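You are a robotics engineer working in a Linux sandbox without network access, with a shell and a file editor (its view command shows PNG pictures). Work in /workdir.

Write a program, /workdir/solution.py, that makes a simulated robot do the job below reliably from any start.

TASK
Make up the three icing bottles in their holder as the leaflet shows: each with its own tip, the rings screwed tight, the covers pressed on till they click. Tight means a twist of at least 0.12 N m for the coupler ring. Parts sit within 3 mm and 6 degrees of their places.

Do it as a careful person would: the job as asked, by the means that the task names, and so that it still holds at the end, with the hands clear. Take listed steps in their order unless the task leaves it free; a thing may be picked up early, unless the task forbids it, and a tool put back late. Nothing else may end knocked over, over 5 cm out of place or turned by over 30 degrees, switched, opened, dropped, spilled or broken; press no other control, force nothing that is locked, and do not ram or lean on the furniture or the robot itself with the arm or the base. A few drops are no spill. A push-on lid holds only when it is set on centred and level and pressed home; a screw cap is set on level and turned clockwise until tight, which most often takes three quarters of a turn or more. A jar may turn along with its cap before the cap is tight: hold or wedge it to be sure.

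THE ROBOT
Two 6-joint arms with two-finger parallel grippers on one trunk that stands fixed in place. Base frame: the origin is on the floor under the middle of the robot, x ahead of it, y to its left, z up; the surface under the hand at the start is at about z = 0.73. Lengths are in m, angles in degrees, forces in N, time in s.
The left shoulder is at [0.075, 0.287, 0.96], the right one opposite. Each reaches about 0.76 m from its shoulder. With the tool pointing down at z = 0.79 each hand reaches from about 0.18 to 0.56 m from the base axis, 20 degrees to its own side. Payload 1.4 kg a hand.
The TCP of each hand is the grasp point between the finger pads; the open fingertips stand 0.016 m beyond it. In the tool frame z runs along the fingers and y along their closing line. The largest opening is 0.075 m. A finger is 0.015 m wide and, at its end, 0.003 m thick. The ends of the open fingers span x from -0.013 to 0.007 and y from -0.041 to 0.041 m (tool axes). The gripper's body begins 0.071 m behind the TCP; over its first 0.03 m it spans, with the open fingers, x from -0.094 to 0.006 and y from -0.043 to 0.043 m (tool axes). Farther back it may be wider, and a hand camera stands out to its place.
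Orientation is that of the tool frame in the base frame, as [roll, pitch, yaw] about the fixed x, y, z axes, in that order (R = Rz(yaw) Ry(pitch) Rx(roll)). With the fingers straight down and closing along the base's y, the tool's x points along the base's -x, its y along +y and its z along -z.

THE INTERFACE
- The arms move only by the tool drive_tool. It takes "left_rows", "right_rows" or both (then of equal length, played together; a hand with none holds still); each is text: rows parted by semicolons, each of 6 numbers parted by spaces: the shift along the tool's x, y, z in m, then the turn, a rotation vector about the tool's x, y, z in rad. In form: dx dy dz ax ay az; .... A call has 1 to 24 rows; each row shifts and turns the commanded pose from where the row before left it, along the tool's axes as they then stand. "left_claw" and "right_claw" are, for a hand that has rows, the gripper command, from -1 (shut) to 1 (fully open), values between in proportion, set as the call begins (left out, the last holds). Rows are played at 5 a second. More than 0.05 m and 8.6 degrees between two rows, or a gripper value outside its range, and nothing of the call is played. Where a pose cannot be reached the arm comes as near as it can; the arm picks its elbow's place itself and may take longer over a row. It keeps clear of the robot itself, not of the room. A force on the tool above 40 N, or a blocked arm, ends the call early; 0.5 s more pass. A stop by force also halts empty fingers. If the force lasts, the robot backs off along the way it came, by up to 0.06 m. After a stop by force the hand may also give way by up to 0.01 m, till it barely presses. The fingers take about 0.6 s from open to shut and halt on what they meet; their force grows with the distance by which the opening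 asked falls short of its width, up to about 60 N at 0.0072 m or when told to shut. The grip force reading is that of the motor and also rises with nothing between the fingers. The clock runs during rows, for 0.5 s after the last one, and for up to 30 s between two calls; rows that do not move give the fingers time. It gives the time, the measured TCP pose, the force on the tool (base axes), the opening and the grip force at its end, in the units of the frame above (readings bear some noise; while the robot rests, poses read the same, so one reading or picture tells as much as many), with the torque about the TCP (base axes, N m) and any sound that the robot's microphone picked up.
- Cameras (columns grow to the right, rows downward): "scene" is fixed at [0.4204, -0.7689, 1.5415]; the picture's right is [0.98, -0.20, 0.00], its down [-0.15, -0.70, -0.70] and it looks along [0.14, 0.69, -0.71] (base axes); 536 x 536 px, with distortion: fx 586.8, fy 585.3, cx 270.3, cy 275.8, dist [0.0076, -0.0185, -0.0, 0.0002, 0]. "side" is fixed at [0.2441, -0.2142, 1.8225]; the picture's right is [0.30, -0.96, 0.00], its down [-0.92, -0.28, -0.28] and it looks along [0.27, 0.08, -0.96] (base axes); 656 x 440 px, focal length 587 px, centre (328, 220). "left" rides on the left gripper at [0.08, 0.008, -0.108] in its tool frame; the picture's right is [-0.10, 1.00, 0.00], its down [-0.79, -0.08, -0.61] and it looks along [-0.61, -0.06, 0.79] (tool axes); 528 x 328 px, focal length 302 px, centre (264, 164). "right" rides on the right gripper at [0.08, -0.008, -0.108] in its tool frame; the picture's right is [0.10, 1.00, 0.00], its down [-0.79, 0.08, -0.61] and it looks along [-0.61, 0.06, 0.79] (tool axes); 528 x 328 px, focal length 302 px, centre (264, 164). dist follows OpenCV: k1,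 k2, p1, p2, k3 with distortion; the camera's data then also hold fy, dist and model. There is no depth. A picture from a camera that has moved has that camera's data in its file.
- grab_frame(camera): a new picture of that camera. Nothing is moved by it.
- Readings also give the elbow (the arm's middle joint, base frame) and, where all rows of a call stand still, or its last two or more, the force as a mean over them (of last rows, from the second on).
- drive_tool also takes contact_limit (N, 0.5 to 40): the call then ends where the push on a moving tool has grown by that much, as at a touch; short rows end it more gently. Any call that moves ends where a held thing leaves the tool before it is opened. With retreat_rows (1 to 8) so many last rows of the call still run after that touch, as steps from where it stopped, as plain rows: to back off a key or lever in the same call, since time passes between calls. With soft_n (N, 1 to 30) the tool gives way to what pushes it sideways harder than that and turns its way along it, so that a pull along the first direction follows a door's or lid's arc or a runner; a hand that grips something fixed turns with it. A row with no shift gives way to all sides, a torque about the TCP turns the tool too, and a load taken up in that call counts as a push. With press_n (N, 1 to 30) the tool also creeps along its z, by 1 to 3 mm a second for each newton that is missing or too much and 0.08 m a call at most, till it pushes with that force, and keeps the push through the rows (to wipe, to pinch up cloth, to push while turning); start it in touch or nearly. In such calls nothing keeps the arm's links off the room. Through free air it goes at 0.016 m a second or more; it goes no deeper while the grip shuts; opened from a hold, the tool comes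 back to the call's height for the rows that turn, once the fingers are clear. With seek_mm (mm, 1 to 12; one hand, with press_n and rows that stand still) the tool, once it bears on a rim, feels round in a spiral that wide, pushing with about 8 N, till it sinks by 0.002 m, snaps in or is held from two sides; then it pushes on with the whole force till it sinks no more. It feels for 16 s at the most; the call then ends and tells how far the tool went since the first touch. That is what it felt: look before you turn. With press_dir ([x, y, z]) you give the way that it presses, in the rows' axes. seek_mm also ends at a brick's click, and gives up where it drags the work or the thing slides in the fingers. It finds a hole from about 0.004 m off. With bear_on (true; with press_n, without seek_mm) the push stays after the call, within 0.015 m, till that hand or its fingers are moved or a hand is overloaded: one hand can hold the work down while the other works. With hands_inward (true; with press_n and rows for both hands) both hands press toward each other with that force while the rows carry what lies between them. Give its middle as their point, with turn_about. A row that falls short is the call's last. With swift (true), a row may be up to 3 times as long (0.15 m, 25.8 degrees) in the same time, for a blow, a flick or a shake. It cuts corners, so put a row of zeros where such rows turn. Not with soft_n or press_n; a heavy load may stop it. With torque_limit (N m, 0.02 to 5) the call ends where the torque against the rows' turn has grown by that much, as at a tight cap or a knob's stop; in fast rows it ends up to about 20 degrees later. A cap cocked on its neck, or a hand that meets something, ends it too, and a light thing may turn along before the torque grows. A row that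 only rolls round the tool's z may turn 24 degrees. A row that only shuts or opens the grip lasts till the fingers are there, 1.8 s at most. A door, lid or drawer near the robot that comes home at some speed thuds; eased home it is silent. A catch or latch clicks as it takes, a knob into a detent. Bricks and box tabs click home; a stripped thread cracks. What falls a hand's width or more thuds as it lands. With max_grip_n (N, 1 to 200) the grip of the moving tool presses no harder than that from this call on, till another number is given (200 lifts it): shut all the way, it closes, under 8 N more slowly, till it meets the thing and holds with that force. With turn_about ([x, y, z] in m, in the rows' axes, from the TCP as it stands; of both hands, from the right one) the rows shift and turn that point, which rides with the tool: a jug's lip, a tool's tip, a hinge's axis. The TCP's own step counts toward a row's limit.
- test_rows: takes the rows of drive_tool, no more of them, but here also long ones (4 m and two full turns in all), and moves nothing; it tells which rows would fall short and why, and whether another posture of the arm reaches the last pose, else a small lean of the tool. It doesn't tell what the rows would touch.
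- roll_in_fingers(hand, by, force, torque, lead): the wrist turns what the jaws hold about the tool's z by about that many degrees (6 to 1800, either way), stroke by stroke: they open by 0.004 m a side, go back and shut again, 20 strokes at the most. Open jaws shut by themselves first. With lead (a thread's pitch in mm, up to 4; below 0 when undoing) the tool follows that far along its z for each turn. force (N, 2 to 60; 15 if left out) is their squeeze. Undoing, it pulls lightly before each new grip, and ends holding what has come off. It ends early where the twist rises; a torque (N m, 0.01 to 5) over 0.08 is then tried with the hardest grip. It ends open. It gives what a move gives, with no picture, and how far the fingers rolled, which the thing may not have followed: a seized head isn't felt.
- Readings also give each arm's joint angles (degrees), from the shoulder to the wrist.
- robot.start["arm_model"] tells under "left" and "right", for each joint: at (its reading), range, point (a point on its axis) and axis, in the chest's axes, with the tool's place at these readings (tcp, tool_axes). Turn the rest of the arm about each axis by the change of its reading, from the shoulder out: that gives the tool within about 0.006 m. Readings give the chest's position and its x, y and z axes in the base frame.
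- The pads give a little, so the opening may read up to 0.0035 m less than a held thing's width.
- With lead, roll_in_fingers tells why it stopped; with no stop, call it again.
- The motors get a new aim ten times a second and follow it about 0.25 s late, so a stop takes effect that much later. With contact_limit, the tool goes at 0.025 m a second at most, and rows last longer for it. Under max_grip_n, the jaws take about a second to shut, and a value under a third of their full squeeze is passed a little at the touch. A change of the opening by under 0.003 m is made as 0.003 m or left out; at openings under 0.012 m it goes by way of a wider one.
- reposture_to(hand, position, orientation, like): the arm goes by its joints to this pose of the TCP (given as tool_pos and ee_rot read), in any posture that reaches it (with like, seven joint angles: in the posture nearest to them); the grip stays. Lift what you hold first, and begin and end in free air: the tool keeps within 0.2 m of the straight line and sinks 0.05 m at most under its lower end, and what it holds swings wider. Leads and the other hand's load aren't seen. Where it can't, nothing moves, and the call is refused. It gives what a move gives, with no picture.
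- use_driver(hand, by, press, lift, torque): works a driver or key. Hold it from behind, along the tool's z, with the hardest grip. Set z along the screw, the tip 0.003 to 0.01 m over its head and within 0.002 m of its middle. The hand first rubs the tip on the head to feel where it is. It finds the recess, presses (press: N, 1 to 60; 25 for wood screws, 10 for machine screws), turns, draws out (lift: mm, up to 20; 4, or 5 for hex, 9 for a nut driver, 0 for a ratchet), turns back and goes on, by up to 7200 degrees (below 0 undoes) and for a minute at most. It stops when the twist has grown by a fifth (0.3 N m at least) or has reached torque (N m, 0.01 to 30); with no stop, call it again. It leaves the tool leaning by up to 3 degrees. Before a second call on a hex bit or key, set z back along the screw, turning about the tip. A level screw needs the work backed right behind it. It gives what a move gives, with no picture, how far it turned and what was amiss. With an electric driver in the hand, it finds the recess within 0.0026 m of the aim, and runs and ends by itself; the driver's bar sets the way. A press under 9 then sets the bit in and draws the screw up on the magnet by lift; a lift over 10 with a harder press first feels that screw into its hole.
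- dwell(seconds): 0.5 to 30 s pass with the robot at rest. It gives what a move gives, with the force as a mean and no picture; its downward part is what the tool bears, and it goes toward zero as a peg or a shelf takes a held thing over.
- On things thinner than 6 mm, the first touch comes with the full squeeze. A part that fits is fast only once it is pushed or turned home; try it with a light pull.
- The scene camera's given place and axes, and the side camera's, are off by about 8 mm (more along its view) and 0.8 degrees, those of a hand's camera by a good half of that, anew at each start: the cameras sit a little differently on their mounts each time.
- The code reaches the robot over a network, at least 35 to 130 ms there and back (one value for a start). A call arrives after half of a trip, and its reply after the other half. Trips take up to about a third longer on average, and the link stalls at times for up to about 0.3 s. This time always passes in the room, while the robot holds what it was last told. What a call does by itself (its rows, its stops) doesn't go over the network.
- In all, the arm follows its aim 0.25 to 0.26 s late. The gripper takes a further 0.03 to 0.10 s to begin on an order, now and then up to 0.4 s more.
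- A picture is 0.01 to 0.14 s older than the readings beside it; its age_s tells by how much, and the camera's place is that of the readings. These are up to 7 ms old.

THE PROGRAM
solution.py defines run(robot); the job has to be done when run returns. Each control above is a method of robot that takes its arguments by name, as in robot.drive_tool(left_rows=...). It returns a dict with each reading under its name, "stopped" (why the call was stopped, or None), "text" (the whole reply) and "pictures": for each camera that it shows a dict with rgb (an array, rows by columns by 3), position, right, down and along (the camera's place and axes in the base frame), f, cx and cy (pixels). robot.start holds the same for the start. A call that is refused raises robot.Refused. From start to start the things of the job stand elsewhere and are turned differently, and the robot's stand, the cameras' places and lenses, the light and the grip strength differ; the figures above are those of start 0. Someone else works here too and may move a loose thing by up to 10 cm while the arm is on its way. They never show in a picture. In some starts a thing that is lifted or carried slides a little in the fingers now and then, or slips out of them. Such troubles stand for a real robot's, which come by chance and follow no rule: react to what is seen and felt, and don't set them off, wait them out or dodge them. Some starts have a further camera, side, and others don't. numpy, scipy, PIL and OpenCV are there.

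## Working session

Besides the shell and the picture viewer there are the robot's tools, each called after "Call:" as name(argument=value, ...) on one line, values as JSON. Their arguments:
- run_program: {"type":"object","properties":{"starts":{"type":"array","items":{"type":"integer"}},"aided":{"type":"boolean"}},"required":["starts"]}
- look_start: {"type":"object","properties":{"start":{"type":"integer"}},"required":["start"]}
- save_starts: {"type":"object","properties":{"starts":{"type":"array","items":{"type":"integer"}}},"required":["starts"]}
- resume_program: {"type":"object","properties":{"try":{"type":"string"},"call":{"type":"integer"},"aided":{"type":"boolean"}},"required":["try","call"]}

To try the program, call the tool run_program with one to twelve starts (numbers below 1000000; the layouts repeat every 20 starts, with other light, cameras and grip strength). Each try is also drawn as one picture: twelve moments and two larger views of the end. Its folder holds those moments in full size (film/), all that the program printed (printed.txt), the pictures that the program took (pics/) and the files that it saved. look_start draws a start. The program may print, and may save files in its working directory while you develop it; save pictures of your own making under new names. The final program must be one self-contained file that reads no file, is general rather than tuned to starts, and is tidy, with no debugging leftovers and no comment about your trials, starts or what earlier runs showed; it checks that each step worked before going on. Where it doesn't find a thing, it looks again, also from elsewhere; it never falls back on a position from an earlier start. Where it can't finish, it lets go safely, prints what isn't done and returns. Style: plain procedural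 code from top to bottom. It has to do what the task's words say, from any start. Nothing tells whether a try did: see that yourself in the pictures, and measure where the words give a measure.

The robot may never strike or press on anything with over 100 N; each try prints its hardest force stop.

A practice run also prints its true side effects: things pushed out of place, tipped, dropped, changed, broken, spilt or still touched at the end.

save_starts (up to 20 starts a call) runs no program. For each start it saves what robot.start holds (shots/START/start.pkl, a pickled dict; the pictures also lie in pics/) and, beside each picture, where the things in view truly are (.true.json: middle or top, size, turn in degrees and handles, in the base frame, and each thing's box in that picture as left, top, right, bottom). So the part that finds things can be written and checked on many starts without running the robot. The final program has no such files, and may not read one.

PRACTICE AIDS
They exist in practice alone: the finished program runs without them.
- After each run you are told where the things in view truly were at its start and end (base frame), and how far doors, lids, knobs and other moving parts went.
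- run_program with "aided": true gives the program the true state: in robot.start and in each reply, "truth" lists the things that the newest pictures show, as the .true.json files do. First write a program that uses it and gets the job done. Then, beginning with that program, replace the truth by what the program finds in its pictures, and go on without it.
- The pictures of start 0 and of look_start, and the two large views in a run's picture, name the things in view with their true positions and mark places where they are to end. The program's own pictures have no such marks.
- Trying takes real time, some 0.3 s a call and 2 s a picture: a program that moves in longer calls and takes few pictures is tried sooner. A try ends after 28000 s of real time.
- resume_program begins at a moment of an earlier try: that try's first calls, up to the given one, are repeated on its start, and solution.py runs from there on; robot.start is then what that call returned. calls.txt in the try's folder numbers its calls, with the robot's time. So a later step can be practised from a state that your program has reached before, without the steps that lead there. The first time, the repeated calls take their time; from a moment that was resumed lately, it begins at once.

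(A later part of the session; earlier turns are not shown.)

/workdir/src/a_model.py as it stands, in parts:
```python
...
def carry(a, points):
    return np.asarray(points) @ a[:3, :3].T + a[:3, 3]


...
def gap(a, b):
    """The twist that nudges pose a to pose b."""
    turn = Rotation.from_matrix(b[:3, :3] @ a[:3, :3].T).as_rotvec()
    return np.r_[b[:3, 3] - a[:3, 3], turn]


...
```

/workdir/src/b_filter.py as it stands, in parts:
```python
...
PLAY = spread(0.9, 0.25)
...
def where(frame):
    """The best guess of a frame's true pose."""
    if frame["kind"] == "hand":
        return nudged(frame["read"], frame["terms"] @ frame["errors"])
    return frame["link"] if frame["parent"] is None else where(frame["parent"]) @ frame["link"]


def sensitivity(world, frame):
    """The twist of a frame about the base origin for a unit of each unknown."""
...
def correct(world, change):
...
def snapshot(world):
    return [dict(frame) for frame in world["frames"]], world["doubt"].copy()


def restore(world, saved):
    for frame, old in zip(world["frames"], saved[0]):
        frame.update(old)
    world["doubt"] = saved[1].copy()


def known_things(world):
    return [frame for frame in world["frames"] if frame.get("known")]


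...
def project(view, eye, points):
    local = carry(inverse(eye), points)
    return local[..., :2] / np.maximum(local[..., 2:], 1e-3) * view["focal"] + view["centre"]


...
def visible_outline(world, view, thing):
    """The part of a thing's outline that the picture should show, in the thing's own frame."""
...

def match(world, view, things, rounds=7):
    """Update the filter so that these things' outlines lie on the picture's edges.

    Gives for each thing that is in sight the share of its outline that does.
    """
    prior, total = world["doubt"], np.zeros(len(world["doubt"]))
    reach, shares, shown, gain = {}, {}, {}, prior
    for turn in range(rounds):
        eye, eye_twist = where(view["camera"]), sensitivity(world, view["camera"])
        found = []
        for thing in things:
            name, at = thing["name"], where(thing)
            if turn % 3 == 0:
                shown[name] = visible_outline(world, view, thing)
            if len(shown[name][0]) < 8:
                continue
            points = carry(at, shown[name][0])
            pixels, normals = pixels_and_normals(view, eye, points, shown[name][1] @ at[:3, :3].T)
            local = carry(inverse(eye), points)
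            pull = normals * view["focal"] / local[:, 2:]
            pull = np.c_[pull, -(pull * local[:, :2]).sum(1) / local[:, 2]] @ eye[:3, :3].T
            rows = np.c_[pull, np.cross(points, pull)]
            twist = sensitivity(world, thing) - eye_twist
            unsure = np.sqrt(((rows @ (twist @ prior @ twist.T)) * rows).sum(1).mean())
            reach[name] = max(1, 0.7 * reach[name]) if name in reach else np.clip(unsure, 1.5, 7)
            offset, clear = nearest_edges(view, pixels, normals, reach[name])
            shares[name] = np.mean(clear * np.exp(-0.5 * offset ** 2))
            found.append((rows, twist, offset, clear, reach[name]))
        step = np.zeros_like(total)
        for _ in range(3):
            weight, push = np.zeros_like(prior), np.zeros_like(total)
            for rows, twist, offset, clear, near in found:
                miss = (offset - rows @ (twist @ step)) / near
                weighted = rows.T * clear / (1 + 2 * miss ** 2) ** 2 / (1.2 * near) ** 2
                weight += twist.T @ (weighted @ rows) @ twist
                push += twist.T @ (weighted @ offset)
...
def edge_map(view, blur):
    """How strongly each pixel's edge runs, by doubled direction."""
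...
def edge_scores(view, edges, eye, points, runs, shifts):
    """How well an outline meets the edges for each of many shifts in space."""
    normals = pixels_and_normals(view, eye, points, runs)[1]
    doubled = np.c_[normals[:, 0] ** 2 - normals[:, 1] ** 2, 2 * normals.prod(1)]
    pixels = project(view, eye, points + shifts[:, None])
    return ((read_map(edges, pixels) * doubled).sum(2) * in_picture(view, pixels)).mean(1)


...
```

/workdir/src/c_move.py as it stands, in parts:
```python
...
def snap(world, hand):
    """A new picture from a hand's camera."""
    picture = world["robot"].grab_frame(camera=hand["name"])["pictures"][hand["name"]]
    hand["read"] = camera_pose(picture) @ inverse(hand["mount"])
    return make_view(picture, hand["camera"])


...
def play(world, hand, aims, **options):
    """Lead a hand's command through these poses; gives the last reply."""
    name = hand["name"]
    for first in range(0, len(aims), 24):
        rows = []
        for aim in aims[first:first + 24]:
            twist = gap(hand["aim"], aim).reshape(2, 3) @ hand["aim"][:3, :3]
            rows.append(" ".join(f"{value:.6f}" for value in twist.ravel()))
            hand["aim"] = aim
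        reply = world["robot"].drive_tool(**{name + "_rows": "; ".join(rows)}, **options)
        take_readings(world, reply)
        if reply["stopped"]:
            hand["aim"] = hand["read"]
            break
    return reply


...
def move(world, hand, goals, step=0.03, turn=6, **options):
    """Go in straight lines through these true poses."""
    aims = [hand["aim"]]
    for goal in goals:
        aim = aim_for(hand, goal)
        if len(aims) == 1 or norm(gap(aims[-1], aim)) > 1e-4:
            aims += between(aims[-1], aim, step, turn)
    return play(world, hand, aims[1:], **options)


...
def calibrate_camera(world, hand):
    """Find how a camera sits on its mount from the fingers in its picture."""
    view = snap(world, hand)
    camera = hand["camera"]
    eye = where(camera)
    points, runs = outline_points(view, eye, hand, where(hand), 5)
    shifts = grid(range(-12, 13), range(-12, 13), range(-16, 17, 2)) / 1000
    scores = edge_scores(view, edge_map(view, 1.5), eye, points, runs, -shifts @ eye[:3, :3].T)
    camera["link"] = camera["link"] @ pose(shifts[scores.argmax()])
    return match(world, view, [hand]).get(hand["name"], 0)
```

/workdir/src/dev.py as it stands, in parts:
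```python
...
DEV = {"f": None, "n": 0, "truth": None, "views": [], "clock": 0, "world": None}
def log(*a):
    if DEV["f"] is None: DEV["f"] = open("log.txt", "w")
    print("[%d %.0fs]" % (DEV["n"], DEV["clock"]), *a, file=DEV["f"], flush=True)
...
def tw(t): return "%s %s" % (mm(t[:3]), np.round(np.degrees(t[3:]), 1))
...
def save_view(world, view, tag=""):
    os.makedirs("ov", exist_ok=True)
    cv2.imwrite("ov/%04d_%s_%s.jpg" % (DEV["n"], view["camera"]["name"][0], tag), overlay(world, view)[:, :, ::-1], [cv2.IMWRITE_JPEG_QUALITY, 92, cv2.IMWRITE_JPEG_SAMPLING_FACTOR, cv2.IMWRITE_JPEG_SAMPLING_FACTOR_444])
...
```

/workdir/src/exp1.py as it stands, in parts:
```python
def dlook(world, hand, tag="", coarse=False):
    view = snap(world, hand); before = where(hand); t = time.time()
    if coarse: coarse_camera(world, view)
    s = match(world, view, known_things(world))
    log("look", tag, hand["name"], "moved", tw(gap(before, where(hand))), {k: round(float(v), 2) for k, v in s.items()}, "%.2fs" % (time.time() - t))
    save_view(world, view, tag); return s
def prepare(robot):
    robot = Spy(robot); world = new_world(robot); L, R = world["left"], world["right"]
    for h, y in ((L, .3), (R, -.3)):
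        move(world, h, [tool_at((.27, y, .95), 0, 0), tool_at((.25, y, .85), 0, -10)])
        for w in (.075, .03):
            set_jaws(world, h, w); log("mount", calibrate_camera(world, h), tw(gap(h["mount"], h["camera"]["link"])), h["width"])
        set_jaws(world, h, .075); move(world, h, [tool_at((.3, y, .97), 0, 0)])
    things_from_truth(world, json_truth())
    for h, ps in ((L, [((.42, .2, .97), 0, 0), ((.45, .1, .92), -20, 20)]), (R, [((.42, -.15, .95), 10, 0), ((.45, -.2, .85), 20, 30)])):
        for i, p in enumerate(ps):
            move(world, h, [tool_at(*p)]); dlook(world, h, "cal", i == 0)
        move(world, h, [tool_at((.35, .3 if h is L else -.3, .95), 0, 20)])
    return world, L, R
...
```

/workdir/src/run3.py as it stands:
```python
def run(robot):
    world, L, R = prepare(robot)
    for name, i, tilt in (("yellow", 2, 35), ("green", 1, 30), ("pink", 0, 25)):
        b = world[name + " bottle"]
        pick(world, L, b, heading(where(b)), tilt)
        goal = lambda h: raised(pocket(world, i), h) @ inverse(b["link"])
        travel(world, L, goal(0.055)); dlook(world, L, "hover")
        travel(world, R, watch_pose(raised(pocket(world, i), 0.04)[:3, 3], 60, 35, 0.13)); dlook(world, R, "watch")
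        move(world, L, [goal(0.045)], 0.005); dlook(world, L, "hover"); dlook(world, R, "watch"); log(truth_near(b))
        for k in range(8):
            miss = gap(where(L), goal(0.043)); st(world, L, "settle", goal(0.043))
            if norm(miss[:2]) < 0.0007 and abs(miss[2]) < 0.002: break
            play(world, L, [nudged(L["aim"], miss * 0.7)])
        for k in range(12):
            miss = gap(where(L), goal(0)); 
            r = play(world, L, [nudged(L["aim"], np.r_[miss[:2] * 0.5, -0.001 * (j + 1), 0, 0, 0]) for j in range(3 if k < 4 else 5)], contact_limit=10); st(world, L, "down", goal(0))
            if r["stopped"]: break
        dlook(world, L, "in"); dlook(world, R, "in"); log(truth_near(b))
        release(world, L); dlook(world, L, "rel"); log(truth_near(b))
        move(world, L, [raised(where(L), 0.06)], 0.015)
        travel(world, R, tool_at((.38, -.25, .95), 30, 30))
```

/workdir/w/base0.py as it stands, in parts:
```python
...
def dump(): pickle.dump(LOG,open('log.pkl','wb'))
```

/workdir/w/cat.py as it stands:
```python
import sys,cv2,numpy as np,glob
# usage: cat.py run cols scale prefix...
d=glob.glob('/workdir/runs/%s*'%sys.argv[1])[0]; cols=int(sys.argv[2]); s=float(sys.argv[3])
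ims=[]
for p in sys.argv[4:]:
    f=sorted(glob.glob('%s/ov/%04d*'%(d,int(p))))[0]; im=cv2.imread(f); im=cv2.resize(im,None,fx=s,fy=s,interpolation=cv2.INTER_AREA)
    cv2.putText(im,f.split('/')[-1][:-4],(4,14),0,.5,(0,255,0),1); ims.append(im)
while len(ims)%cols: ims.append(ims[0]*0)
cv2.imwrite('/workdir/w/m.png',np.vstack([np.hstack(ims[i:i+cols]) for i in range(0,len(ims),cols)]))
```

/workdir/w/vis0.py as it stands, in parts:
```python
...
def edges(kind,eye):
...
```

View /workdir/w/m.png

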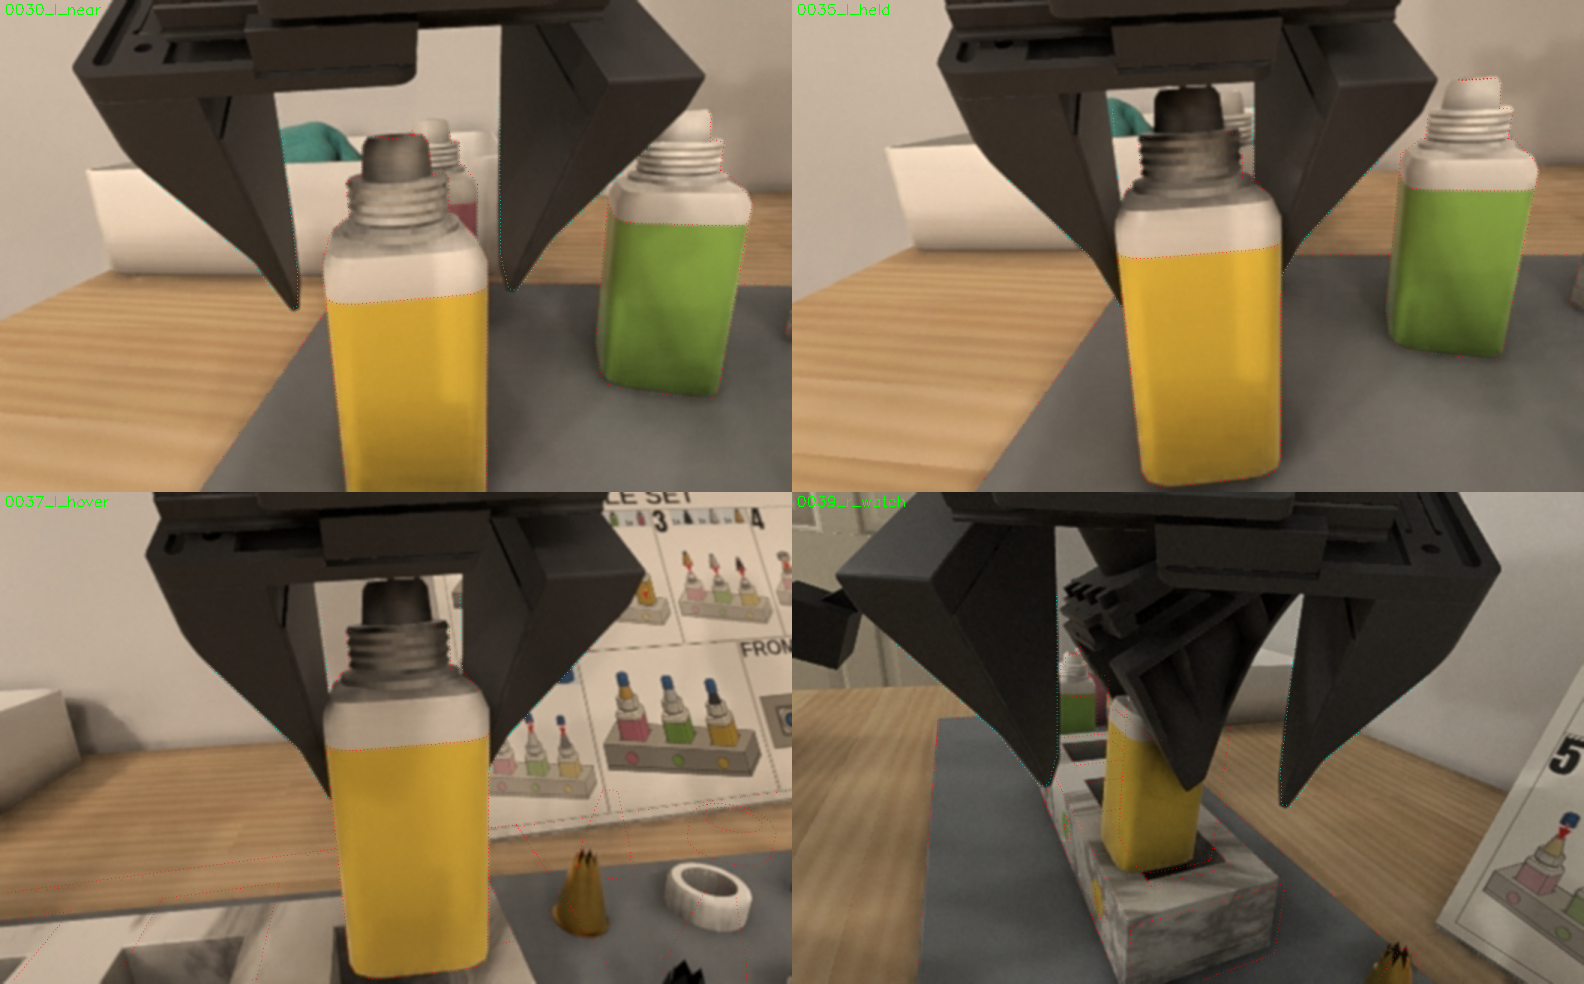

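```bash
cd /workdir; ls runs/007_start0/pics | head -30; cat runs/007_start0/pics/*037*left*.json | head -30; python3 w/cat.py 007 2 0.75 41 63
```

```text
000_left.json
000_left.png
000_right.json
000_right.png
000_scene.json
000_scene.png
000_side.json
000_side.png
003_left.json
003_left.png
006_left.json
006_left.png
012_right.json
012_right.png
014_right.json
014_right.png
019_left.json
019_left.png
021_left.json
021_left.png
025_right.json
025_right.png
027_right.json
027_right.png
034_left.json
034_left.png
036_left.json
036_left.png
042_left.json
042_left.pngcat: 'runs/007_start0/pics/*037*left*.json': No such file or directory
```

View /workdir/w/m.png

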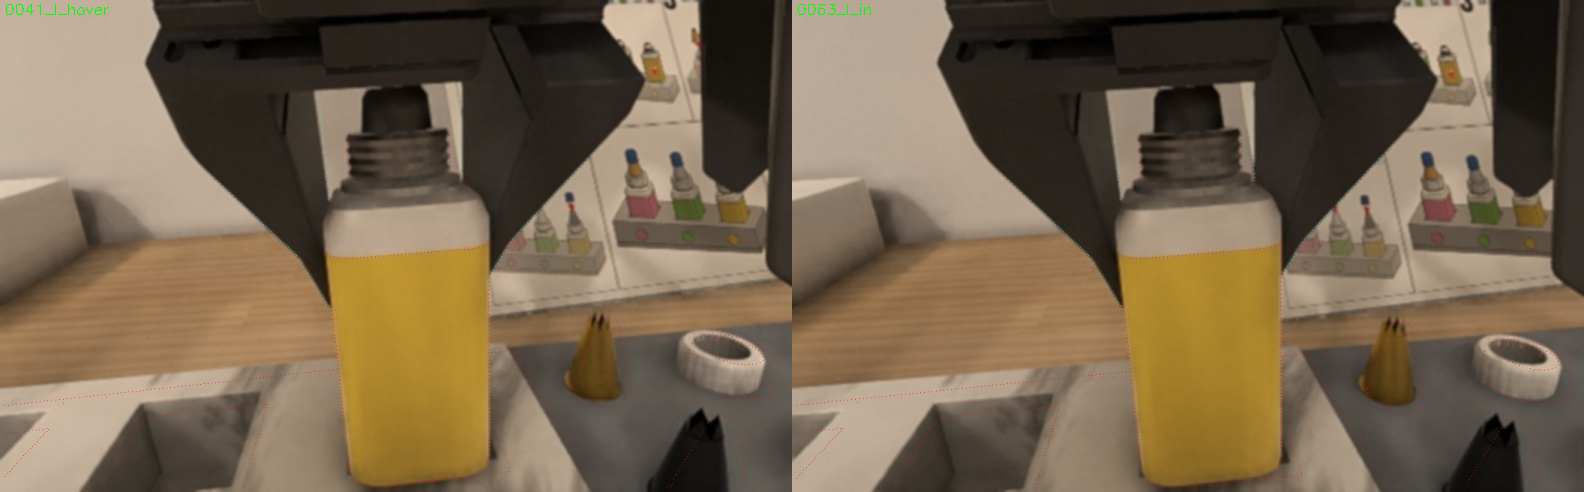

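```bash
cd /workdir; python3 - <<'EOF'
s=open('src/b_filter.py').read()
s=s.replace('''def match(world, view, things, rounds=7):
    """Update the filter so that these things' outlines lie on the picture's edges.

    Gives for each thing that is in sight the share of its outline that does.
    """
    prior, total = world["doubt"], np.zeros(len(world["doubt"]))
    reach, shares, shown, gain = {}, {}, {}, prior
''','''def match(world, view, things, guess=None, rounds=7):
    """Update the filter so that these things' outlines lie on the picture's edges.

    Gives for each thing that is in sight the share of its outline that does, and its length.
    """
    prior, total = world["doubt"], np.zeros(len(world["doubt"]))
    reach, shares, shown, gain = {}, {}, {}, prior
    if guess is not None:
        correct(world, guess)
        total += guess
''')
s=s.replace('''            reach[name] = max(1, 0.7 * reach[name]) if name in reach else np.clip(unsure, 1.5, 7)
''','''            first = np.clip(unsure, 1.5, 7 if guess is None else 3)
            reach[name] = max(1, 0.7 * reach[name]) if name in reach else first
''')
s=s.replace('''            shares[name] = np.mean(clear * np.exp(-0.5 * offset ** 2))
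''','''            shares[name] = np.mean(clear * np.exp(-0.5 * offset ** 2)), len(offset)
''')
s=s.replace('''    pixels = project(view, eye, points + shifts[:, None])
''','''    pixels = project(view, eye, points + shifts.reshape(len(shifts), -1, 3))
''')
s+='''

def rough_guess(world, view, things, edges=None):
    """A change of the unknowns that brings these things, moving as one, near their edges."""
    eye = where(view["camera"])
    shown = [(where(thing), *visible_outline(world, view, thing)) for thing in things]
    points = np.vstack([carry(at, local) for at, local, _ in shown])
    runs = np.vstack([along @ at[:3, :3].T for at, _, along in shown])
    if len(points) < 8:
        return None
    some = slice(None, None, len(points) // 250 + 1)
    points, runs = points[some], runs[some]
    twist = sensitivity(world, things[0]) - sensitivity(world, view["camera"])
    doubt = twist @ world["doubt"] @ twist.T + 1e-12 * np.eye(6)
    chance, middle, spreads = np.random.default_rng(0), np.zeros(6), doubt * 2
    for blur in (5, 4, 3, 2, 1.5):
        tried = chance.multivariate_normal(middle, spreads, 1000, check_valid="ignore")
        shifts = tried[:, None, :3] + np.cross(tried[:, None, 3:], points)
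        scores = edge_scores(view, edge_map(view, blur), eye, points, runs, shifts)
        best = tried[np.argsort(scores)[-25:]]
        middle, spreads = best.mean(0), np.cov(best.T) + 0.1 * spreads
    return world["doubt"] @ twist.T @ np.linalg.solve(doubt, middle)
'''
open('src/b_filter.py','w').write(s)
s=open('src/c_move.py').read()
s=s.replace('''        if reply["stopped"]:
            hand["aim"] = hand["read"]
            break
''','''        if reply["stopped"] or "out of reach" in reply["text"]:
            hand["aim"] = hand["read"]
            break
''')
s=s.replace('''    return play(world, hand, aims[1:], **options)
''','''    return play(world, hand, aims[1:] + aims[-1:] * 3, **options)
''')
s=s.replace('''    return match(world, view, [hand]).get(hand["name"], 0)
''','''    return overall(match(world, view, [hand]))


def overall(shares, names=None):
    """The share of all the outlines, or of the named ones, that lies on edges."""
    chosen = [shares[name] for name in shares if names is None or name in names]
    return sum(share * size for share, size in chosen) / (sum(size for _, size in chosen) + 1e-9)


def look(world, hand):
    """Take a picture and fit all that is known to it; gives it, and how well each thing fits."""
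    view, saved = snap(world, hand), snapshot(world)
    things = known_things(world)
    standing = [thing for thing in things if thing["parent"] is None]
    names = [thing["name"] for thing in standing]
    shares = match(world, view, things)
    for wider in (3, 10):
        if overall(shares, names) > 0.6:
            break
        first = snapshot(world), shares
        restore(world, saved)
        world["doubt"][hand["slots"][-6:], hand["slots"][-6:]] += PLAY * wider ** 2
        shares = match(world, view, things, rough_guess(world, view, standing))
        if overall(shares, names) < overall(first[1], names) + 0.03:
            restore(world, first[0])
            shares = first[1]
    if overall(shares, names) < 0.4:
        restore(world, saved)
    return view, shares
''')
open('src/c_move.py','w').write(s)
s=open('src/exp1.py').read()
s=s.replace(s[:s.index('def prepare')],'''def dlook(world, hand, tag="", coarse=False):
    before = where(hand); t = time.time()
    import copy; pre = copy.deepcopy({k: v for k, v in world.items() if k != "robot"})
    view, s = look(world, hand)
    log("look", tag, hand["name"], "moved", tw(gap(before, where(hand))), " ".join("%s:%.2f" % (k, v[0]) for k, v in s.items()), "%.2fs" % (time.time() - t))
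    os.makedirs("st", exist_ok=True); pickle.dump((pre, DEV["reply"]), open("st/%04d.pkl" % DEV["n"], "wb"))
    save_view(world, view, tag); return s
''')
open('src/exp1.py','w').write(s)
s=open('src/run3.py').read()
s=s.replace('60, 35, 0.13)','60, 35, 0.2)')
open('src/run3.py','w').write(s)
EOF
./mk.sh a_model.py b_filter.py c_move.py d_plan.py dev.py exp1.py exp2.py run3.py
```

```text
(no output)
```

Call:
run_program(starts=[0], aided=true)

```text
start 0: the program ran to its end; ended at 206 s after 152 calls; force stops 0; side effects: none; picture: runs/008_start0/film.png
truly, at the start (base frame, m): marble bottle holder middle [0.532, 0.035, 0.761], turned -90.0 degrees; pink icing bottle middle [0.582, 0.335, 0.793], turned -84.0 degrees; gold piping tip middle [0.597, -0.15, 0.759], turned -90.0 degrees; green icing bottle middle [0.542, 0.235, 0.793], turned -99.0 degrees; silver piping tip middle [0.447, -0.15, 0.759], turned -90.0 degrees; yellow icing bottle middle [0.472, 0.335, 0.793], turned -76.0 degrees; black piping tip middle [0.522, -0.15, 0.759], turned -90.0 degrees; coupler ring middle [0.447, -0.22, 0.746], turned 180.0 degrees; tip cover middle [0.447, -0.285, 0.748], turned 180.0 degrees; coupler ring middle [0.522, -0.22, 0.746], turned 180.0 degrees; tip cover middle [0.522, -0.285, 0.748], turned 180.0 degrees; coupler ring middle [0.597, -0.22, 0.746], turned 180.0 degrees; tip cover middle [0.597, -0.285, 0.748], turned 180.0 degrees; bottle board middle [0.522, 0.035, 0.734], turned -90.0 degrees
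truly, at the end (base frame, m): marble bottle holder middle [0.532, 0.035, 0.761], turned -90.0 degrees; pink icing bottle middle [0.532, 0.117, 0.802], turned -90.0 degrees; gold piping tip middle [0.597, -0.15, 0.759], turned -90.0 degrees; green icing bottle middle [0.561, 0.035, 0.807], turned -90.0 degrees; silver piping tip middle [0.447, -0.15, 0.759], turned -90.0 degrees; yellow icing bottle middle [0.532, -0.047, 0.802], turned -90.0 degrees; black piping tip middle [0.522, -0.15, 0.759], turned -90.0 degrees; coupler ring middle [0.447, -0.22, 0.746], turned 180.0 degrees; tip cover middle [0.447, -0.285, 0.748], turned 180.0 degrees; coupler ring middle [0.522, -0.22, 0.746], turned 180.0 degrees; tip cover middle [0.522, -0.285, 0.748], turned 180.0 degrees; coupler ring middle [0.597, -0.22, 0.746], turned 180.0 degrees; tip cover middle [0.597, -0.285, 0.748], turned 180.0 degrees; bottle board middle [0.522, 0.035, 0.734], turned -90.0 degrees; icing bottle leaflet middle [0.801, -0.315, 0.863], turned -85.0 degrees
```

```bash
cd /workdir; cut -c1-220 runs/008_start0/log.txt | sed 's/  */ /g' | tail -n +9 | sed 's/ bottle//g; s/ left//' | cut -c1-190
```

```text
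[28 40s] look pre moved [-4.1 0.9 3.4] [-0.3 -0.1 -0.2] holder:0.61 board:0.77 pink:0.54 green:0.65 yellow:0.74 1.00s
[30 43s] look near moved [-0.8 1.9 0.7] [-0.1 0.1 0.3] board:0.79 pink:0.61 green:0.60 yellow:0.78 0.71s
[30 43s] near at [471.6 336.8 814.3] yaw 14.3 lean 144.9 miss [ -0.6 -1.4 -10.9] [ 0.2 0.2 -0.3] lag [-0.7 0.1 -2.9] [ 0.2 0.3 -0. ] F [ 0.8 -0.4 0. ] w 67.6 g None
[31 45s] down at [471.4 335.7 806.9] yaw 13.9 lean 144.9 miss [-0.5 -0.4 -3.5] [0.1 0.1 0.1] lag [-0.2 -0.4 -1.7] [0.1 0.1 0.1] F [-0.7 0.7 1.1] w 67.6 g 0.0
[32 46s] settle at [471.5 335.4 805.1] yaw 13.9 lean 145.0 miss [-0.5 -0. -1.7] [ 0. -0. 0.1] lag [-0.5 -0.4 -2.4] [0.1 0. 0.1] F [1.1 0.5 0.5] w 67.6 g 0.1
[33 46s] settle at [471.9 336.1 805.4] yaw 13.9 lean 144.9 miss [-0.9 -0.7 -2. ] [0.1 0.1 0.1] lag [-1.2 -1.1 -3.8] [0.2 0.1 0.2] F [0.3 0.7 1. ] w 67.6 g 0.0
[34 47s] settle at [471.8 335.3 803. ] yaw 13.9 lean 144.9 miss [-0.8 0.1 0.4] [0.1 0.1 0.1] lag [-1.7 -0.8 -2.8] [0.3 0.2 0.3] F [0.6 0.3 1.1] w 67.6 g 0.0
[35 50s] shut at [470. 335.3 801.7] yaw 14.3 lean 144.9 miss [1. 0. 1.7] [-0.3 -0. -0.3] lag [ 0.1 -0.9 -1.5] [-0.1 0.1 -0.1] F [0.1 0.2 0.8] w 42.9 g 12.5
[36 51s] lifted at [461.1 334.7 806.3] yaw 14.3 lean 147.1 lag [ 9.4 0.5 10.1] [ 0.1 -2.2 -0.1] F [ 0.4 -0.1 -2.6] w 42.9 g 12.3
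[37 51s] look held moved [-0.5 0.6 -0.4] [-0.1 0. 0.1] holder:0.54 board:0.84 green:0.63 yellow:0.85 0.92s
[37 51s] est [464.3 335.9 796.8] lean 2.3 | true [0.463, 0.335, 0.798] yaw -76.0 tilt 2
[39 56s] look hover moved [-1.5 -0.2 -4.6] [0. 0.6 0.1] holder:0.80 board:0.77 yellow:0.76 gold tip:0.73 black tip:0.76 ring 3:0.81 0.76s
[41 60s] look watch right moved [ 0.2 -1.9 0.3] [-0.8 -0.1 -0.1] holder:0.74 board:0.79 green:0.64 yellow:0.21 1.20s
[43 62s] look hover moved [ 0.2 -0.4 0.3] [-0.1 0. -0. ] holder:0.80 board:0.77 yellow:0.72 gold tip:0.74 black tip:0.74 ring 3:0.84 0.82s
[44 62s] look watch right moved [-1.6 -0.1 0.3] [-0.2 0.2 0. ] holder:0.75 board:0.79 green:0.64 yellow:0.29 1.53s
[44 62s] est [528.5 -45.6 838. ] lean 1.5 | true [0.525, -0.045, 0.839] yaw -90.0 tilt 2
[44 62s] settle at [524.5 -45.1 847. ] yaw -0.3 lean 146.1 miss [ 3.3 -1.3 4.3] [-0.4 -1.5 0.3] lag [ 3.8 -1.9 6.7] [-0.5 -1.4 0.1] F [ 0.9 -0.1 -0.9] w 42.9 g None
[45 63s] settle at [525.6 -45.3 847. ] yaw -0.2 lean 145.4 miss [ 2.1 -1.1 4.3] [-0.5 -0.7 0.1] lag [ 4.9 -2.7 9.7] [-0.9 -1.7 0.2] F [-1.4 2. -2.4] w 42.9 g 12.1
[46 64s] settle at [526.6 -45.6 847.5] yaw 0.0 lean 145.0 miss [ 1.2 -0.8 3.7] [-0.5 -0.4 -0.1] lag [ 5.4 -3.1 12.2] [-1.2 -1.9 0.1] F [-1.7 1.2 -2. ] w 42.9 g 12.1
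[47 65s] settle at [527.4 -46.4 848. ] yaw -0.0 lean 144.6 miss [0.3 0. 3.3] [-0.1 0.1 -0. ] lag [ 5.3 -2.8 14.4] [-1.2 -1.7 0.1] F [ 4.8 -4. -1.2] w 42.9 g 12.3
[48 66s] settle at [527.1 -46.4 847.5] yaw -0.1 lean 144.8 miss [ 0.6 -0.1 3.8] [-0.2 -0.1 0. ] lag [ 5.8 -2.9 17.2] [-1.3 -1.9 0.1] F [-4.3 5.2 -1.9] w 42.9 g 12.2
[49 66s] settle at [528.2 -45.8 850.8] yaw 0.1 lean 144.7 miss [-0.4 -0.6 0.4] [-0.1 -0. -0.1] lag [ 5.3 -3.4 16.6] [-1.3 -1.9 0. ] F [-1. 0.3 -2.6] w 42.9 g 12.4
[50 67s] settle at [527.9 -46.4 851.4] yaw -0.0 lean 144.7 miss [-0.1 0. -0.2] [-0.1 -0. -0. ] lag [ 5.2 -3.2 16.3] [-1.4 -1.9 0. ] F [-0.3 0.6 -2.4] w 42.9 g 12.5
[51 68s] down at [527.7 -45.8 851.1] yaw 0.0 lean 144.7 miss [ 0.1 -0.6 -42.8] [-0.2 -0. -0.1] lag [ 5.4 -3.8 13.7] [-1.5 -1.9 -0. ] F [ 1.2 -0.3 -1.7] w 42.9 g 12.8
[52 70s] down at [527.5 -46.3 849. ] yaw -0.0 lean 144.6 miss [ 0.2 -0.1 -40.7] [-0.1 0.1 -0. ] lag [ 5.5 -3.6 12.8] [-1.4 -1.8 0. ] F [ 1. 0. -1.7] w 42.9 g 12.6
[53 71s] down at [527.8 -46.2 847.4] yaw 0.1 lean 144.6 miss [ -0.1 -0.2 -39.1] [-0.1 0.1 -0.1] lag [ 5.3 -3.8 11.4] [-1.4 -1.8 -0.1] F [ 1.6 -1.4 -2.2] w 42.9 g 12.3
[54 72s] down at [527.4 -46.7 847. ] yaw -0.1 lean 144.5 miss [ 0.3 0.3 -38.7] [-0. 0.2 0. ] lag [ 5.7 -3.4 8.8] [-1.3 -1.7 0.1] F [-0.3 -0.6 -0.1] w 42.9 g 12.8
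[55 74s] down at [529.4 -47.6 841.6] yaw -0.1 lean 143.9 miss [ -1.7 1.1 -33.3] [0.5 0.8 0.1] lag [ 3.7 -2.2 9.3] [-0.8 -1.1 0.1] F [ 1.8 -1.6 -1.2] w 42.9 g 12.5
[56 75s] down at [529.7 -46.2 835.4] yaw 0.1 lean 143.8 miss [ -2. -0.2 -27.1] [ 0.5 0.9 -0.1] lag [ 2.5 -3. 10.6] [-0.8 -1. -0.1] F [-4. 3.4 -2.1] w 42.9 g 12.1
[57 77s] down at [528.9 -46.8 831.7] yaw 0.0 lean 143.5 miss [ -1.2 0.4 -23.4] [ 0.6 1.2 -0.1] lag [ 2.3 -2.4 9.3] [-0.7 -0.7 -0. ] F [ 1.9 -1.5 -1.7] w 42.9 g 12.3
[58 78s] down at [528.9 -46.5 828.4] yaw 0.0 lean 143.5 miss [ -1.1 0.1 -20.1] [ 0.6 1.2 -0.1] lag [ 1.7 -2.5 7.6] [-0.7 -0.7 -0. ] F [-0.1 -0.6 -1.1] w 42.9 g 12.8
[59 80s] down at [529.1 -46.3 825.8] yaw 0.1 lean 143.3 miss [ -1.4 -0.1 -17.6] [ 0.6 1.4 -0.1] lag [ 0.9 -2.6 5.2] [-0.7 -0.5 -0.1] F [ 5. -3.6 -1.3] w 42.9 g 12.0
[60 82s] down at [528.5 -46.4 820.8] yaw -0.0 lean 143.1 miss [ -0.7 0. -12.5] [ 0.8 1.6 -0. ] lag [ 0.8 -2.5 5.3] [-0.5 -0.3 0.1] F [ 5. -3.6 -1.6] w 42.9 g 12.1
[61 83s] down at [528. -46.7 818.2] yaw -0.0 lean 143.1 miss [-0.3 0.3 -9.9] [ 0.8 1.6 -0. ] lag [ 0.8 -2.2 2.9] [-0.5 -0.3 0.1] F [ 2.4 -1.5 -1. ] w 42.9 g 12.3
[62 85s] down at [527.9 -46.6 815.5] yaw -0.0 lean 143.0 miss [-0.2 0.2 -7.2] [ 0.8 1.7 -0. ] lag [ 0.7 -2.1 0.6] [-0.5 -0.2 0.1] F [ 0.3 0.2 -0.8] w 42.9 g 12.6
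[63 85s] look in moved [1.4 0.8 0.1] [-0. 0.1 0.2] holder:0.66 board:0.72 yellow:0.65 gold tip:0.71 black tip:0.77 ring 3:0.79 0.81s
[64 85s] look in right moved [-1.2 -0.3 -0.3] [-0.1 0.1 0.1] holder:0.72 board:0.73 yellow:0.27 1.40s
[64 85s] est [533.8 -46.4 806.9] lean 1.7 | true [0.53, -0.046, 0.808] yaw -90.0 tilt 1
[66 86s] look rel moved [ 0.2 0.1 -0.2] [-0.1 0. 0. ] holder:0.65 board:0.76 yellow:0.69 gold tip:0.72 black tip:0.77 ring 3:0.80 0.72s
[66 86s] est [533.6 -47.3 802.6] lean 1.2 | true [0.532, -0.047, 0.802] yaw -90.0 tilt 0
[72 98s] look pre moved [-0.2 -0.3 1.4] [0.3 0.1 0.2] holder:0.86 board:0.79 pink:0.62 green:0.77 0.62s
[74 100s] look near moved [ 0.2 -0.3 0.4] [0.1 0.1 0.1] holder:0.68 board:0.66 pink:0.62 green:0.75 0.58s
[74 100s] near at [541.6 234.7 815.5] yaw -9.2 lean 149.6 miss [ -0.3 0.8 -12. ] [-0.4 0.4 -0.1] lag [ 0.3 0.5 -4.2] [-0.4 0.5 -0.1] F [-1.2 -0.1 0.7] w 67.9 g None
[75 102s] down at [541.9 234.8 809.9] yaw -9.3 lean 149.6 miss [-0.6 0.7 -6.3] [-0.4 0.4 -0. ] lag [-0.5 0.7 -4.6] [-0.4 0.4 0. ] F [ 0. -0.1 0.3] w 67.9 g 0.0
[76 103s] settle at [541.1 234.4 804.8] yaw -9.3 lean 149.9 miss [ 0.2 1. -1.3] [-0.2 0.1 -0. ] lag [-0.1 1.5 -4.1] [-0.5 0.4 -0. ] F [-1.2 -0.2 0.3] w 67.9 g 0.0
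[77 104s] settle at [541.8 236.2 804.5] yaw -9.1 lean 149.8 miss [-0.5 -0.8 -0.9] [-0.2 0.2 -0.2] lag [-0.6 0.5 -4.7] [-0.7 0.5 -0.2] F [-0.3 0.7 0.1] w 67.9 g 0.0
[78 106s] shut at [541. 236.1 802.3] yaw -9.3 lean 150.0 miss [ 0.3 -0.7 1.3] [ 0.4 -0.1 0. ] lag [ 0.2 0.7 -2.5] [-0.1 0.3 0. ] F [-0.7 -0.2 -0.2] w 43.2 g 12.0
[79 108s] lifted at [531.2 237.1 803.6] yaw -9.4 lean 152.2 lag [ 9.9 -1. 13.1] [-0.3 -2.2 0.1] F [ 0.2 -0.8 -1.9] w 43.2 g 12.1
[80 108s] look held moved [-0.3 -0.2 -0.2] [0.1 0. 0.2] holder:0.65 board:0.69 pink:0.60 green:0.82 1.02s
[80 108s] est [534. 235.8 793.7] lean 2.1 | true [0.532, 0.236, 0.795] yaw -99.0 tilt 2
[82 111s] look hover moved [ 0.3 -0.4 -0.6] [-0.1 -0. 0. ] holder:0.85 board:0.82 green:0.76 yellow:0.54 gold tip:0.66 0.65s
[84 114s] look watch right moved [-0.4 -0.9 0.1] [-0.2 0.3 -0. ] holder:0.71 board:0.80 pink:0.76 green:0.20 yellow:0.76 1.01s
[86 116s] look hover moved [ 0.2 -0.1 0.2] [-0. 0.1 -0. ] holder:0.80 board:0.80 green:0.75 yellow:0.56 gold tip:0.72 0.65s
[87 116s] look watch right moved [-1.5 -0. -0.1] [-0.1 0.2 0.1] holder:0.72 board:0.80 pink:0.72 green:0.29 yellow:0.77 1.10s
[87 116s] est [527.5 37.2 841.5] lean 1.2 | true [0.524, 0.037, 0.843] yaw -91.0 tilt 1
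[87 116s] settle at [524.1 37.8 851.1] yaw -1.2 lean 151.2 miss [ 4.2 -2.1 0.8] [-0.1 -1.2 0.6] lag [ 4.5 -2.2 2.9] [-0.1 -1.2 0.6] F [-0.4 -0.5 -2.1] w 43.2 g None
[88 118s] settle at [525.6 37.2 849.6] yaw -0.4 lean 150.7 miss [ 2.7 -1.5 2.4] [-0.7 -0.7 -0.2] lag [ 5.9 -3.1 4.9] [-0.8 -1.5 0.2] F [-2.2 0.9 -1.6] w 43.2 g 11.7
[89 118s] settle at [527. 36.5 849.5] yaw -0.4 lean 150.3 miss [ 1.3 -0.8 2.4] [-0.4 -0.3 -0.2] lag [ 6.3 -3.4 6.7] [-1. -1.6 0. ] F [-0.8 -0.1 -1.5] w 43.2 g 12.1
[90 119s] settle at [528.2 35.7 849.9] yaw -0.4 lean 150.0 miss [0.1 0.1 2. ] [-0.2 0. -0.2] lag [ 6. -3.1 8. ] [-1.1 -1.5 -0.1] F [-0.7 1.8 -1.9] w 43.2 g 12.1
[91 120s] settle at [528.4 35.7 850.5] yaw -0.7 lean 150.2 miss [-0.1 0. 1.5] [ 0.3 -0.2 0.1] lag [ 5.9 -3. 8.9] [-0.7 -1.7 0.1] F [ 3. -1.2 -1.7] w 43.2 g 12.3
[92 121s] down at [528.2 35.6 848.4] yaw -0.7 lean 150.2 miss [ 0.2 0.1 -39.4] [ 0.3 -0.2 0.1] lag [ 6.1 -2.9 8. ] [-0.7 -1.7 0.1] F [-0.9 1.1 -0.7] w 43.2 g 11.9
[93 122s] down at [527.9 35. 847.4] yaw -0.8 lean 150.2 miss [ 0.4 0.8 -38.4] [ 0.2 -0.2 0.1] lag [ 6.4 -2.1 6. ] [-0.8 -1.7 0.1] F [-3.6 3.1 -0.8] w 43.2 g 12.1
[94 124s] down at [528.5 35.6 847.9] yaw -0.7 lean 150.0 miss [ -0.2 0.2 -39. ] [0.3 0. 0.1] lag [ 5.9 -2.4 2.5] [-0.7 -1.5 0.1] F [0.6 0.3 2.2] w 43.2 g 11.4
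[95 125s] down at [529.3 35.6 847.1] yaw -0.9 lean 149.8 miss [ -1. 0.1 -38.2] [0.3 0.2 0.3] lag [ 5. -2.3 0.3] [-0.7 -1.3 0.3] F [ 1.4 -0.9 0.6] w 43.2 g 12.0
[96 126s] down at [529.6 34.7 846.4] yaw -1.0 lean 149.3 miss [ -1.3 1. -37.5] [0.4 0.7 0.4] lag [ 4.2 -1.3 -4. ] [-0.6 -0.8 0.4] F [-3.2 3.5 0.1] w 43.2 g 11.9
[97 128s] down at [531.5 35.4 845.2] yaw -1.0 lean 148.6 miss [ -3.2 0.4 -36.2] [0.5 1.3 0.3] lag [ 1.6 -1.4 -7.7] [-0.5 -0.2 0.3] F [-1.2 0.9 2.1] w 43.2 g 11.6
[98 130s] down at [534.1 34.7 842.4] yaw -0.9 lean 147.6 miss [ -5.8 1. -33.5] [0.8 2.4 0.3] lag [-2.7 -0.5 -9.9] [-0.2 0.9 0.2] F [1.1 0.4 2.2] w 43.2 g 12.1
[99 131s] down at [535.5 34.7 841.1] yaw -0.8 lean 146.7 miss [ -7.2 1.1 -32.2] [1.1 3.3 0.2] lag [ -7.1 0.1 -13.5] [0.1 1.8 0.1] F [1.3 0.1 2.9] w 43.2 g 11.8
[100 133s] down at [537.4 34.8 838.8] yaw -0.6 lean 145.4 miss [ -9.1 1. -29.9] [ 1.3 4.6 -0.1] lag [-12.7 0.7 -16.1] [ 0.3 3.1 -0.1] F [ 2.1 -0.7 3.4] w 43.2 g 12.0
[101 134s] down at [537.3 35.1 838. ] yaw -0.4 lean 144.4 miss [ -9. 0.7 -29. ] [ 1.6 5.6 -0.4] lag [-17.3 0.8 -20.2] [ 0.6 4.1 -0.4] F [2.2 0.3 3.7] w 43.2 g 12.3
[102 136s] down at [538.3 34.9 836.8] yaw -0.1 lean 143.1 miss [-10. 0.8 -27.8] [ 1.9 6.9 -0.7] lag [-22.9 1.4 -23.9] [ 0.9 5.4 -0.7] F [ 4.9 -0.5 3.5] w 43.2 g 11.7
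[103 138s] down at [538.2 35.5 835.8] yaw 0.1 lean 142.1 miss [ -9.9 0.3 -26.9] [ 2.1 7.8 -0.9] lag [-27.8 1.3 -27.9] [ 1.1 6.3 -0.9] F [3.4 0.6 3.8] w 43.2 g 11.8
[104 138s] look in moved [2.1 1.6 1.3] [-0. -0.3 0.2] holder:0.76 green:0.18 yellow:0.63 1.16s
[105 138s] look in right moved [-1.6 0.1 -0. ] [-0.2 0.2 0.1] holder:0.71 board:0.79 pink:0.70 green:0.18 yellow:0.79 2.81s
[105 138s] est [545.2 36.2 828.3] lean 8.4 | true [0.541, 0.036, 0.833] yaw -90.0 tilt 15
[107 139s] look rel moved [ 0.2 0.3 -0.1] [ 0. -0.1 0.1] holder:0.64 green:0.28 yellow:0.54 gold tip:0.74 1.26s
[107 139s] est [545.7 35.5 828.7] lean 6.7 | true [0.561, 0.035, 0.807] yaw -90.0 tilt 79
[113 153s] look pre moved [ 0.4 -0.1 0.5] [-0.1 0.1 -0.1] board:0.71 pink:0.70 0.57s
[115 155s] look near moved [ 0.5 -0.5 0.5] [-0.1 0. 0. ] board:0.76 pink:0.66 0.81s
[115 155s] near at [581.5 334.8 815.3] yaw 6.2 lean 154.7 miss [ 0. 1. -11.8] [-0.3 0.3 0. ] lag [ 0.4 0.5 -3.9] [-0.4 0.2 0. ] F [-0.4 -0.7 0.6] w 68.1 g None
[116 157s] down at [581.9 334.7 809.5] yaw 6.2 lean 154.6 miss [-0.4 1.1 -5.9] [-0.4 0.4 0.1] lag [-0.3 1.1 -4.3] [-0.4 0.4 0.1] F [-0.8 0.5 0.8] w 68.1 g 0.1
[117 158s] settle at [580.6 335.6 803.6] yaw 6.3 lean 155.2 miss [ 0.9 0.3 -0. ] [-0.2 -0.2 -0.1] lag [ 0.7 1.1 -2.6] [-0.5 0.1 -0. ] F [-0.5 0.8 -0.1] w 68.1 g 0.0
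[118 160s] shut at [581.8 335.7 802.4] yaw 6.3 lean 154.9 miss [-0.3 0.2 1.2] [ 0. 0.2 -0.1] lag [-0.6 1. -1.4] [-0.3 0.4 -0. ] F [-0.4 -0.3 0.8] w 43.2 g 12.0
[119 162s] lifted at [574.5 334.3 803.7] yaw 6.3 lean 157.0 lag [ 7.5 1.4 13.2] [ 0.1 -2.1 0.1] F [ 0.2 -0.1 -1.9] w 43.2 g 11.9
[120 162s] look held moved [-0. 0.3 0.1] [0.1 0. 0. ] board:0.79 pink:0.84 0.57s
[120 162s] est [576.5 334.4 793.8] lean 1.8 | true [0.574, 0.334, 0.795] yaw -84.0 tilt 2
[122 166s] look hover moved [ 0.5 -0.4 0. ] [-0.1 0. 0.1] holder:0.77 board:0.77 pink:0.78 green:0.08 yellow:0.51 1.44s
[124 170s] look watch right moved [-1.2 -0.8 -0.3] [-0.2 0.3 0. ] holder:0.62 board:0.76 pink:0.23 green:0.11 1.23s
[126 172s] look hover moved [ 0.1 -0.6 0.2] [-0. -0. -0.1] holder:0.64 board:0.77 pink:0.47 green:0.08 yellow:0.48 1.41s
[127 172s] look watch right moved [-1.6 -0.2 0.1] [-0.1 0.2 0.2] holder:0.61 board:0.76 pink:0.39 green:0.11 3.85s
[127 172s] est [527.5 116.2 841.1] lean 0.9 | true [0.525, 0.116, 0.84] yaw -90.0 tilt 2
[127 172s] settle at [525.3 116.6 851. ] yaw -0.1 lean 156.0 miss [4.2 0.9 1.3] [-0.1 -0.9 0.3] lag [4.4 0.4 3.2] [-0.1 -0.9 0.2] F [ 0.6 -0.4 0.3] w 43.2 g None
[128 175s] settle at [526.4 117.2 851.1] yaw 0.1 lean 155.8 miss [3.1 0.3 1.2] [-0.4 -0.7 0.1] lag [6.3 0.5 4. ] [-0.4 -1.3 0.2] F [-0.7 0.1 -2.5] w 43.2 g 11.7
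[129 176s] settle at [529.4 117.2 848.4] yaw 0.2 lean 155.1 miss [0.1 0.3 3.9] [-0.2 0. -0.1] lag [5.3 0.8 7.5] [-0.5 -1.1 0.1] F [ 5.1 -1.4 -2.3] w 43.2 g 11.4
[130 176s] settle at [529.3 117.6 848. ] yaw 0.3 lean 155.2 miss [ 0.2 -0.1 4.3] [-0.3 -0.1 -0.1] lag [ 5.5 0.7 10.7] [-0.7 -1.1 0. ] F [ 0. -0.1 -1.7] w 43.2 g 11.6
[131 177s] settle at [529.9 118.7 849.2] yaw 0.1 lean 155.4 miss [-0.3 -1.1 3.1] [ 0. -0.2 0. ] lag [ 5.1 -0.4 12.5] [-0.6 -1.4 0.1] F [ 0. -0.5 -2.5] w 43.2 g 11.6
[132 178s] settle at [529.4 118.7 850.8] yaw 0.2 lean 155.5 miss [ 0.1 -1.1 1.5] [-0.1 -0.3 -0. ] lag [ 5.4 -1.2 13. ] [-0.7 -1.6 0.1] F [ 0.7 -0.8 -2.2] w 43.2 g 11.9
[133 179s] settle at [529.1 118.4 851.4] yaw 0.2 lean 155.6 miss [ 0.4 -0.8 0.9] [-0.2 -0.4 -0.1] lag [ 5.8 -1.6 13.5] [-0.8 -2. 0. ] F [-2. 0.9 -2.5] w 43.2 g 11.5
[134 180s] settle at [529.6 117.6 853. ] yaw 0.1 lean 155.0 miss [-0.1 -0. -0.7] [-0.1 0.2 0.1] lag [ 5.5 -1.4 12.5] [-0.9 -1.7 0.1] F [ 1.9 -0.7 -1.4] w 43.2 g 12.0
[135 181s] down at [529.8 117.7 852.1] yaw 0.1 lean 155.1 miss [ -0.3 -0.2 -42.8] [0. 0.1 0. ] lag [ 5.2 -1.5 10.4] [-0.8 -1.8 0. ] F [ 1.1 -0.6 -1. ] w 43.2 g 12.0
[136 182s] down at [528.6 118.2 849.2] yaw 0.1 lean 155.1 miss [ 0.9 -0.7 -39.9] [0. 0.1 0. ] lag [ 6.3 -2.1 10.3] [-0.8 -1.8 0. ] F [ 1.3 -1.7 -1.6] w 43.2 g 11.2
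[137 183s] down at [529.2 117.9 849. ] yaw 0.1 lean 154.9 miss [ 0.3 -0.3 -39.6] [0.1 0.3 0. ] lag [ 6.1 -2.1 7.6] [-0.7 -1.6 0.1] F [ 0.5 -0.4 -2. ] w 43.2 g 11.5
[138 184s] down at [531. 117.3 849.1] yaw 0.2 lean 154.6 miss [ -1.4 0.3 -39.8] [ 0.2 0.6 -0. ] lag [ 4.5 -1.6 4.5] [-0.6 -1.3 0. ] F [-0.1 -0.7 -1.7] w 43.2 g 11.6
[139 186s] down at [529.8 117.3 844.7] yaw 0.1 lean 154.6 miss [ -0.3 0.2 -35.4] [0.2 0.6 0.1] lag [ 4.9 -1.5 3.9] [-0.6 -1.3 0.1] F [-0.3 0.1 -1. ] w 43.2 g 11.7
[140 188s] down at [529.6 117. 841.3] yaw 0.0 lean 154.4 miss [ -0.1 0.6 -32. ] [0.3 0.8 0.1] lag [ 4.9 -1. 2.3] [-0.5 -1.1 0.1] F [ 0.5 -0.1 -0.2] w 43.2 g 11.4
[141 189s] down at [530.1 118.5 836.8] yaw 0.2 lean 154.3 miss [ -0.6 -1. -27.5] [ 0.3 0.9 -0. ] lag [ 4.3 -2.2 1.8] [-0.4 -1. -0. ] F [ 1.4 -1.1 -0.8] w 43.2 g 11.4
[142 191s] down at [529.8 117.5 831.1] yaw 0.1 lean 154.4 miss [ -0.3 0.1 -21.8] [0.3 0.8 0. ] lag [ 4.3 -1.6 2.5] [-0.5 -1.1 0. ] F [-0.3 0.2 -2.2] w 43.2 g 10.7
[143 192s] down at [528.8 117.6 826.1] yaw 0.1 lean 154.3 miss [ 0.7 -0. -16.8] [0.4 0.9 0.1] lag [ 5.1 -1.6 2.5] [-0.4 -1. 0.1] F [ 0.5 -0.9 -0.7] w 43.2 g 11.4
[144 194s] down at [529.5 117.3 820.3] yaw 0.1 lean 154.5 miss [ 0. 0.2 -10.9] [0.3 0.7 0. ] lag [ 4.7 -1.3 3.3] [-0.5 -1.2 0. ] F [ 0.2 0.2 -0.5] w 43.2 g 12.0
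[145 196s] down at [529.7 117.2 816.6] yaw 0.1 lean 154.4 miss [-0.1 0.4 -7.3] [0.3 0.8 0. ] lag [ 4.5 -1. 2. ] [-0.5 -1.1 0. ] F [ 0.3 0.5 -0.9] w 43.2 g 11.1
[146 197s] down at [529.8 117.5 814.3] yaw 0.1 lean 154.3 miss [-0.3 0.1 -5. ] [0.3 0.9 0.1] lag [ 4.2 -1.1 -0.7] [-0.4 -1. 0.1] F [0.2 1. 1.2] w 43.2 g 11.6
[147 197s] look in moved [-0.5 0.3 0. ] [-0.1 -0.3 0.1] holder:0.53 board:0.75 pink:0.50 green:0.07 yellow:0.09 1.52s
[148 197s] look in right moved [-1.6 -0. 0.1] [-0.1 0.2 0.1] holder:0.62 board:0.74 pink:0.35 green:0.16 4.77s
[148 197s] est [531.9 117.3 804.5] lean 1.3 | true [0.53, 0.117, 0.804] yaw -90.0 tilt 3
[150 200s] look rel moved [-0.2 0.2 0.1] [-0.1 -0. 0.1] holder:0.52 board:0.74 pink:0.72 green:0.08 yellow:0.08 1.31s
[150 200s] est [532.7 116.8 802.4] lean 0.7 | true [0.532, 0.117, 0.802] yaw -90.0 tilt 0
```

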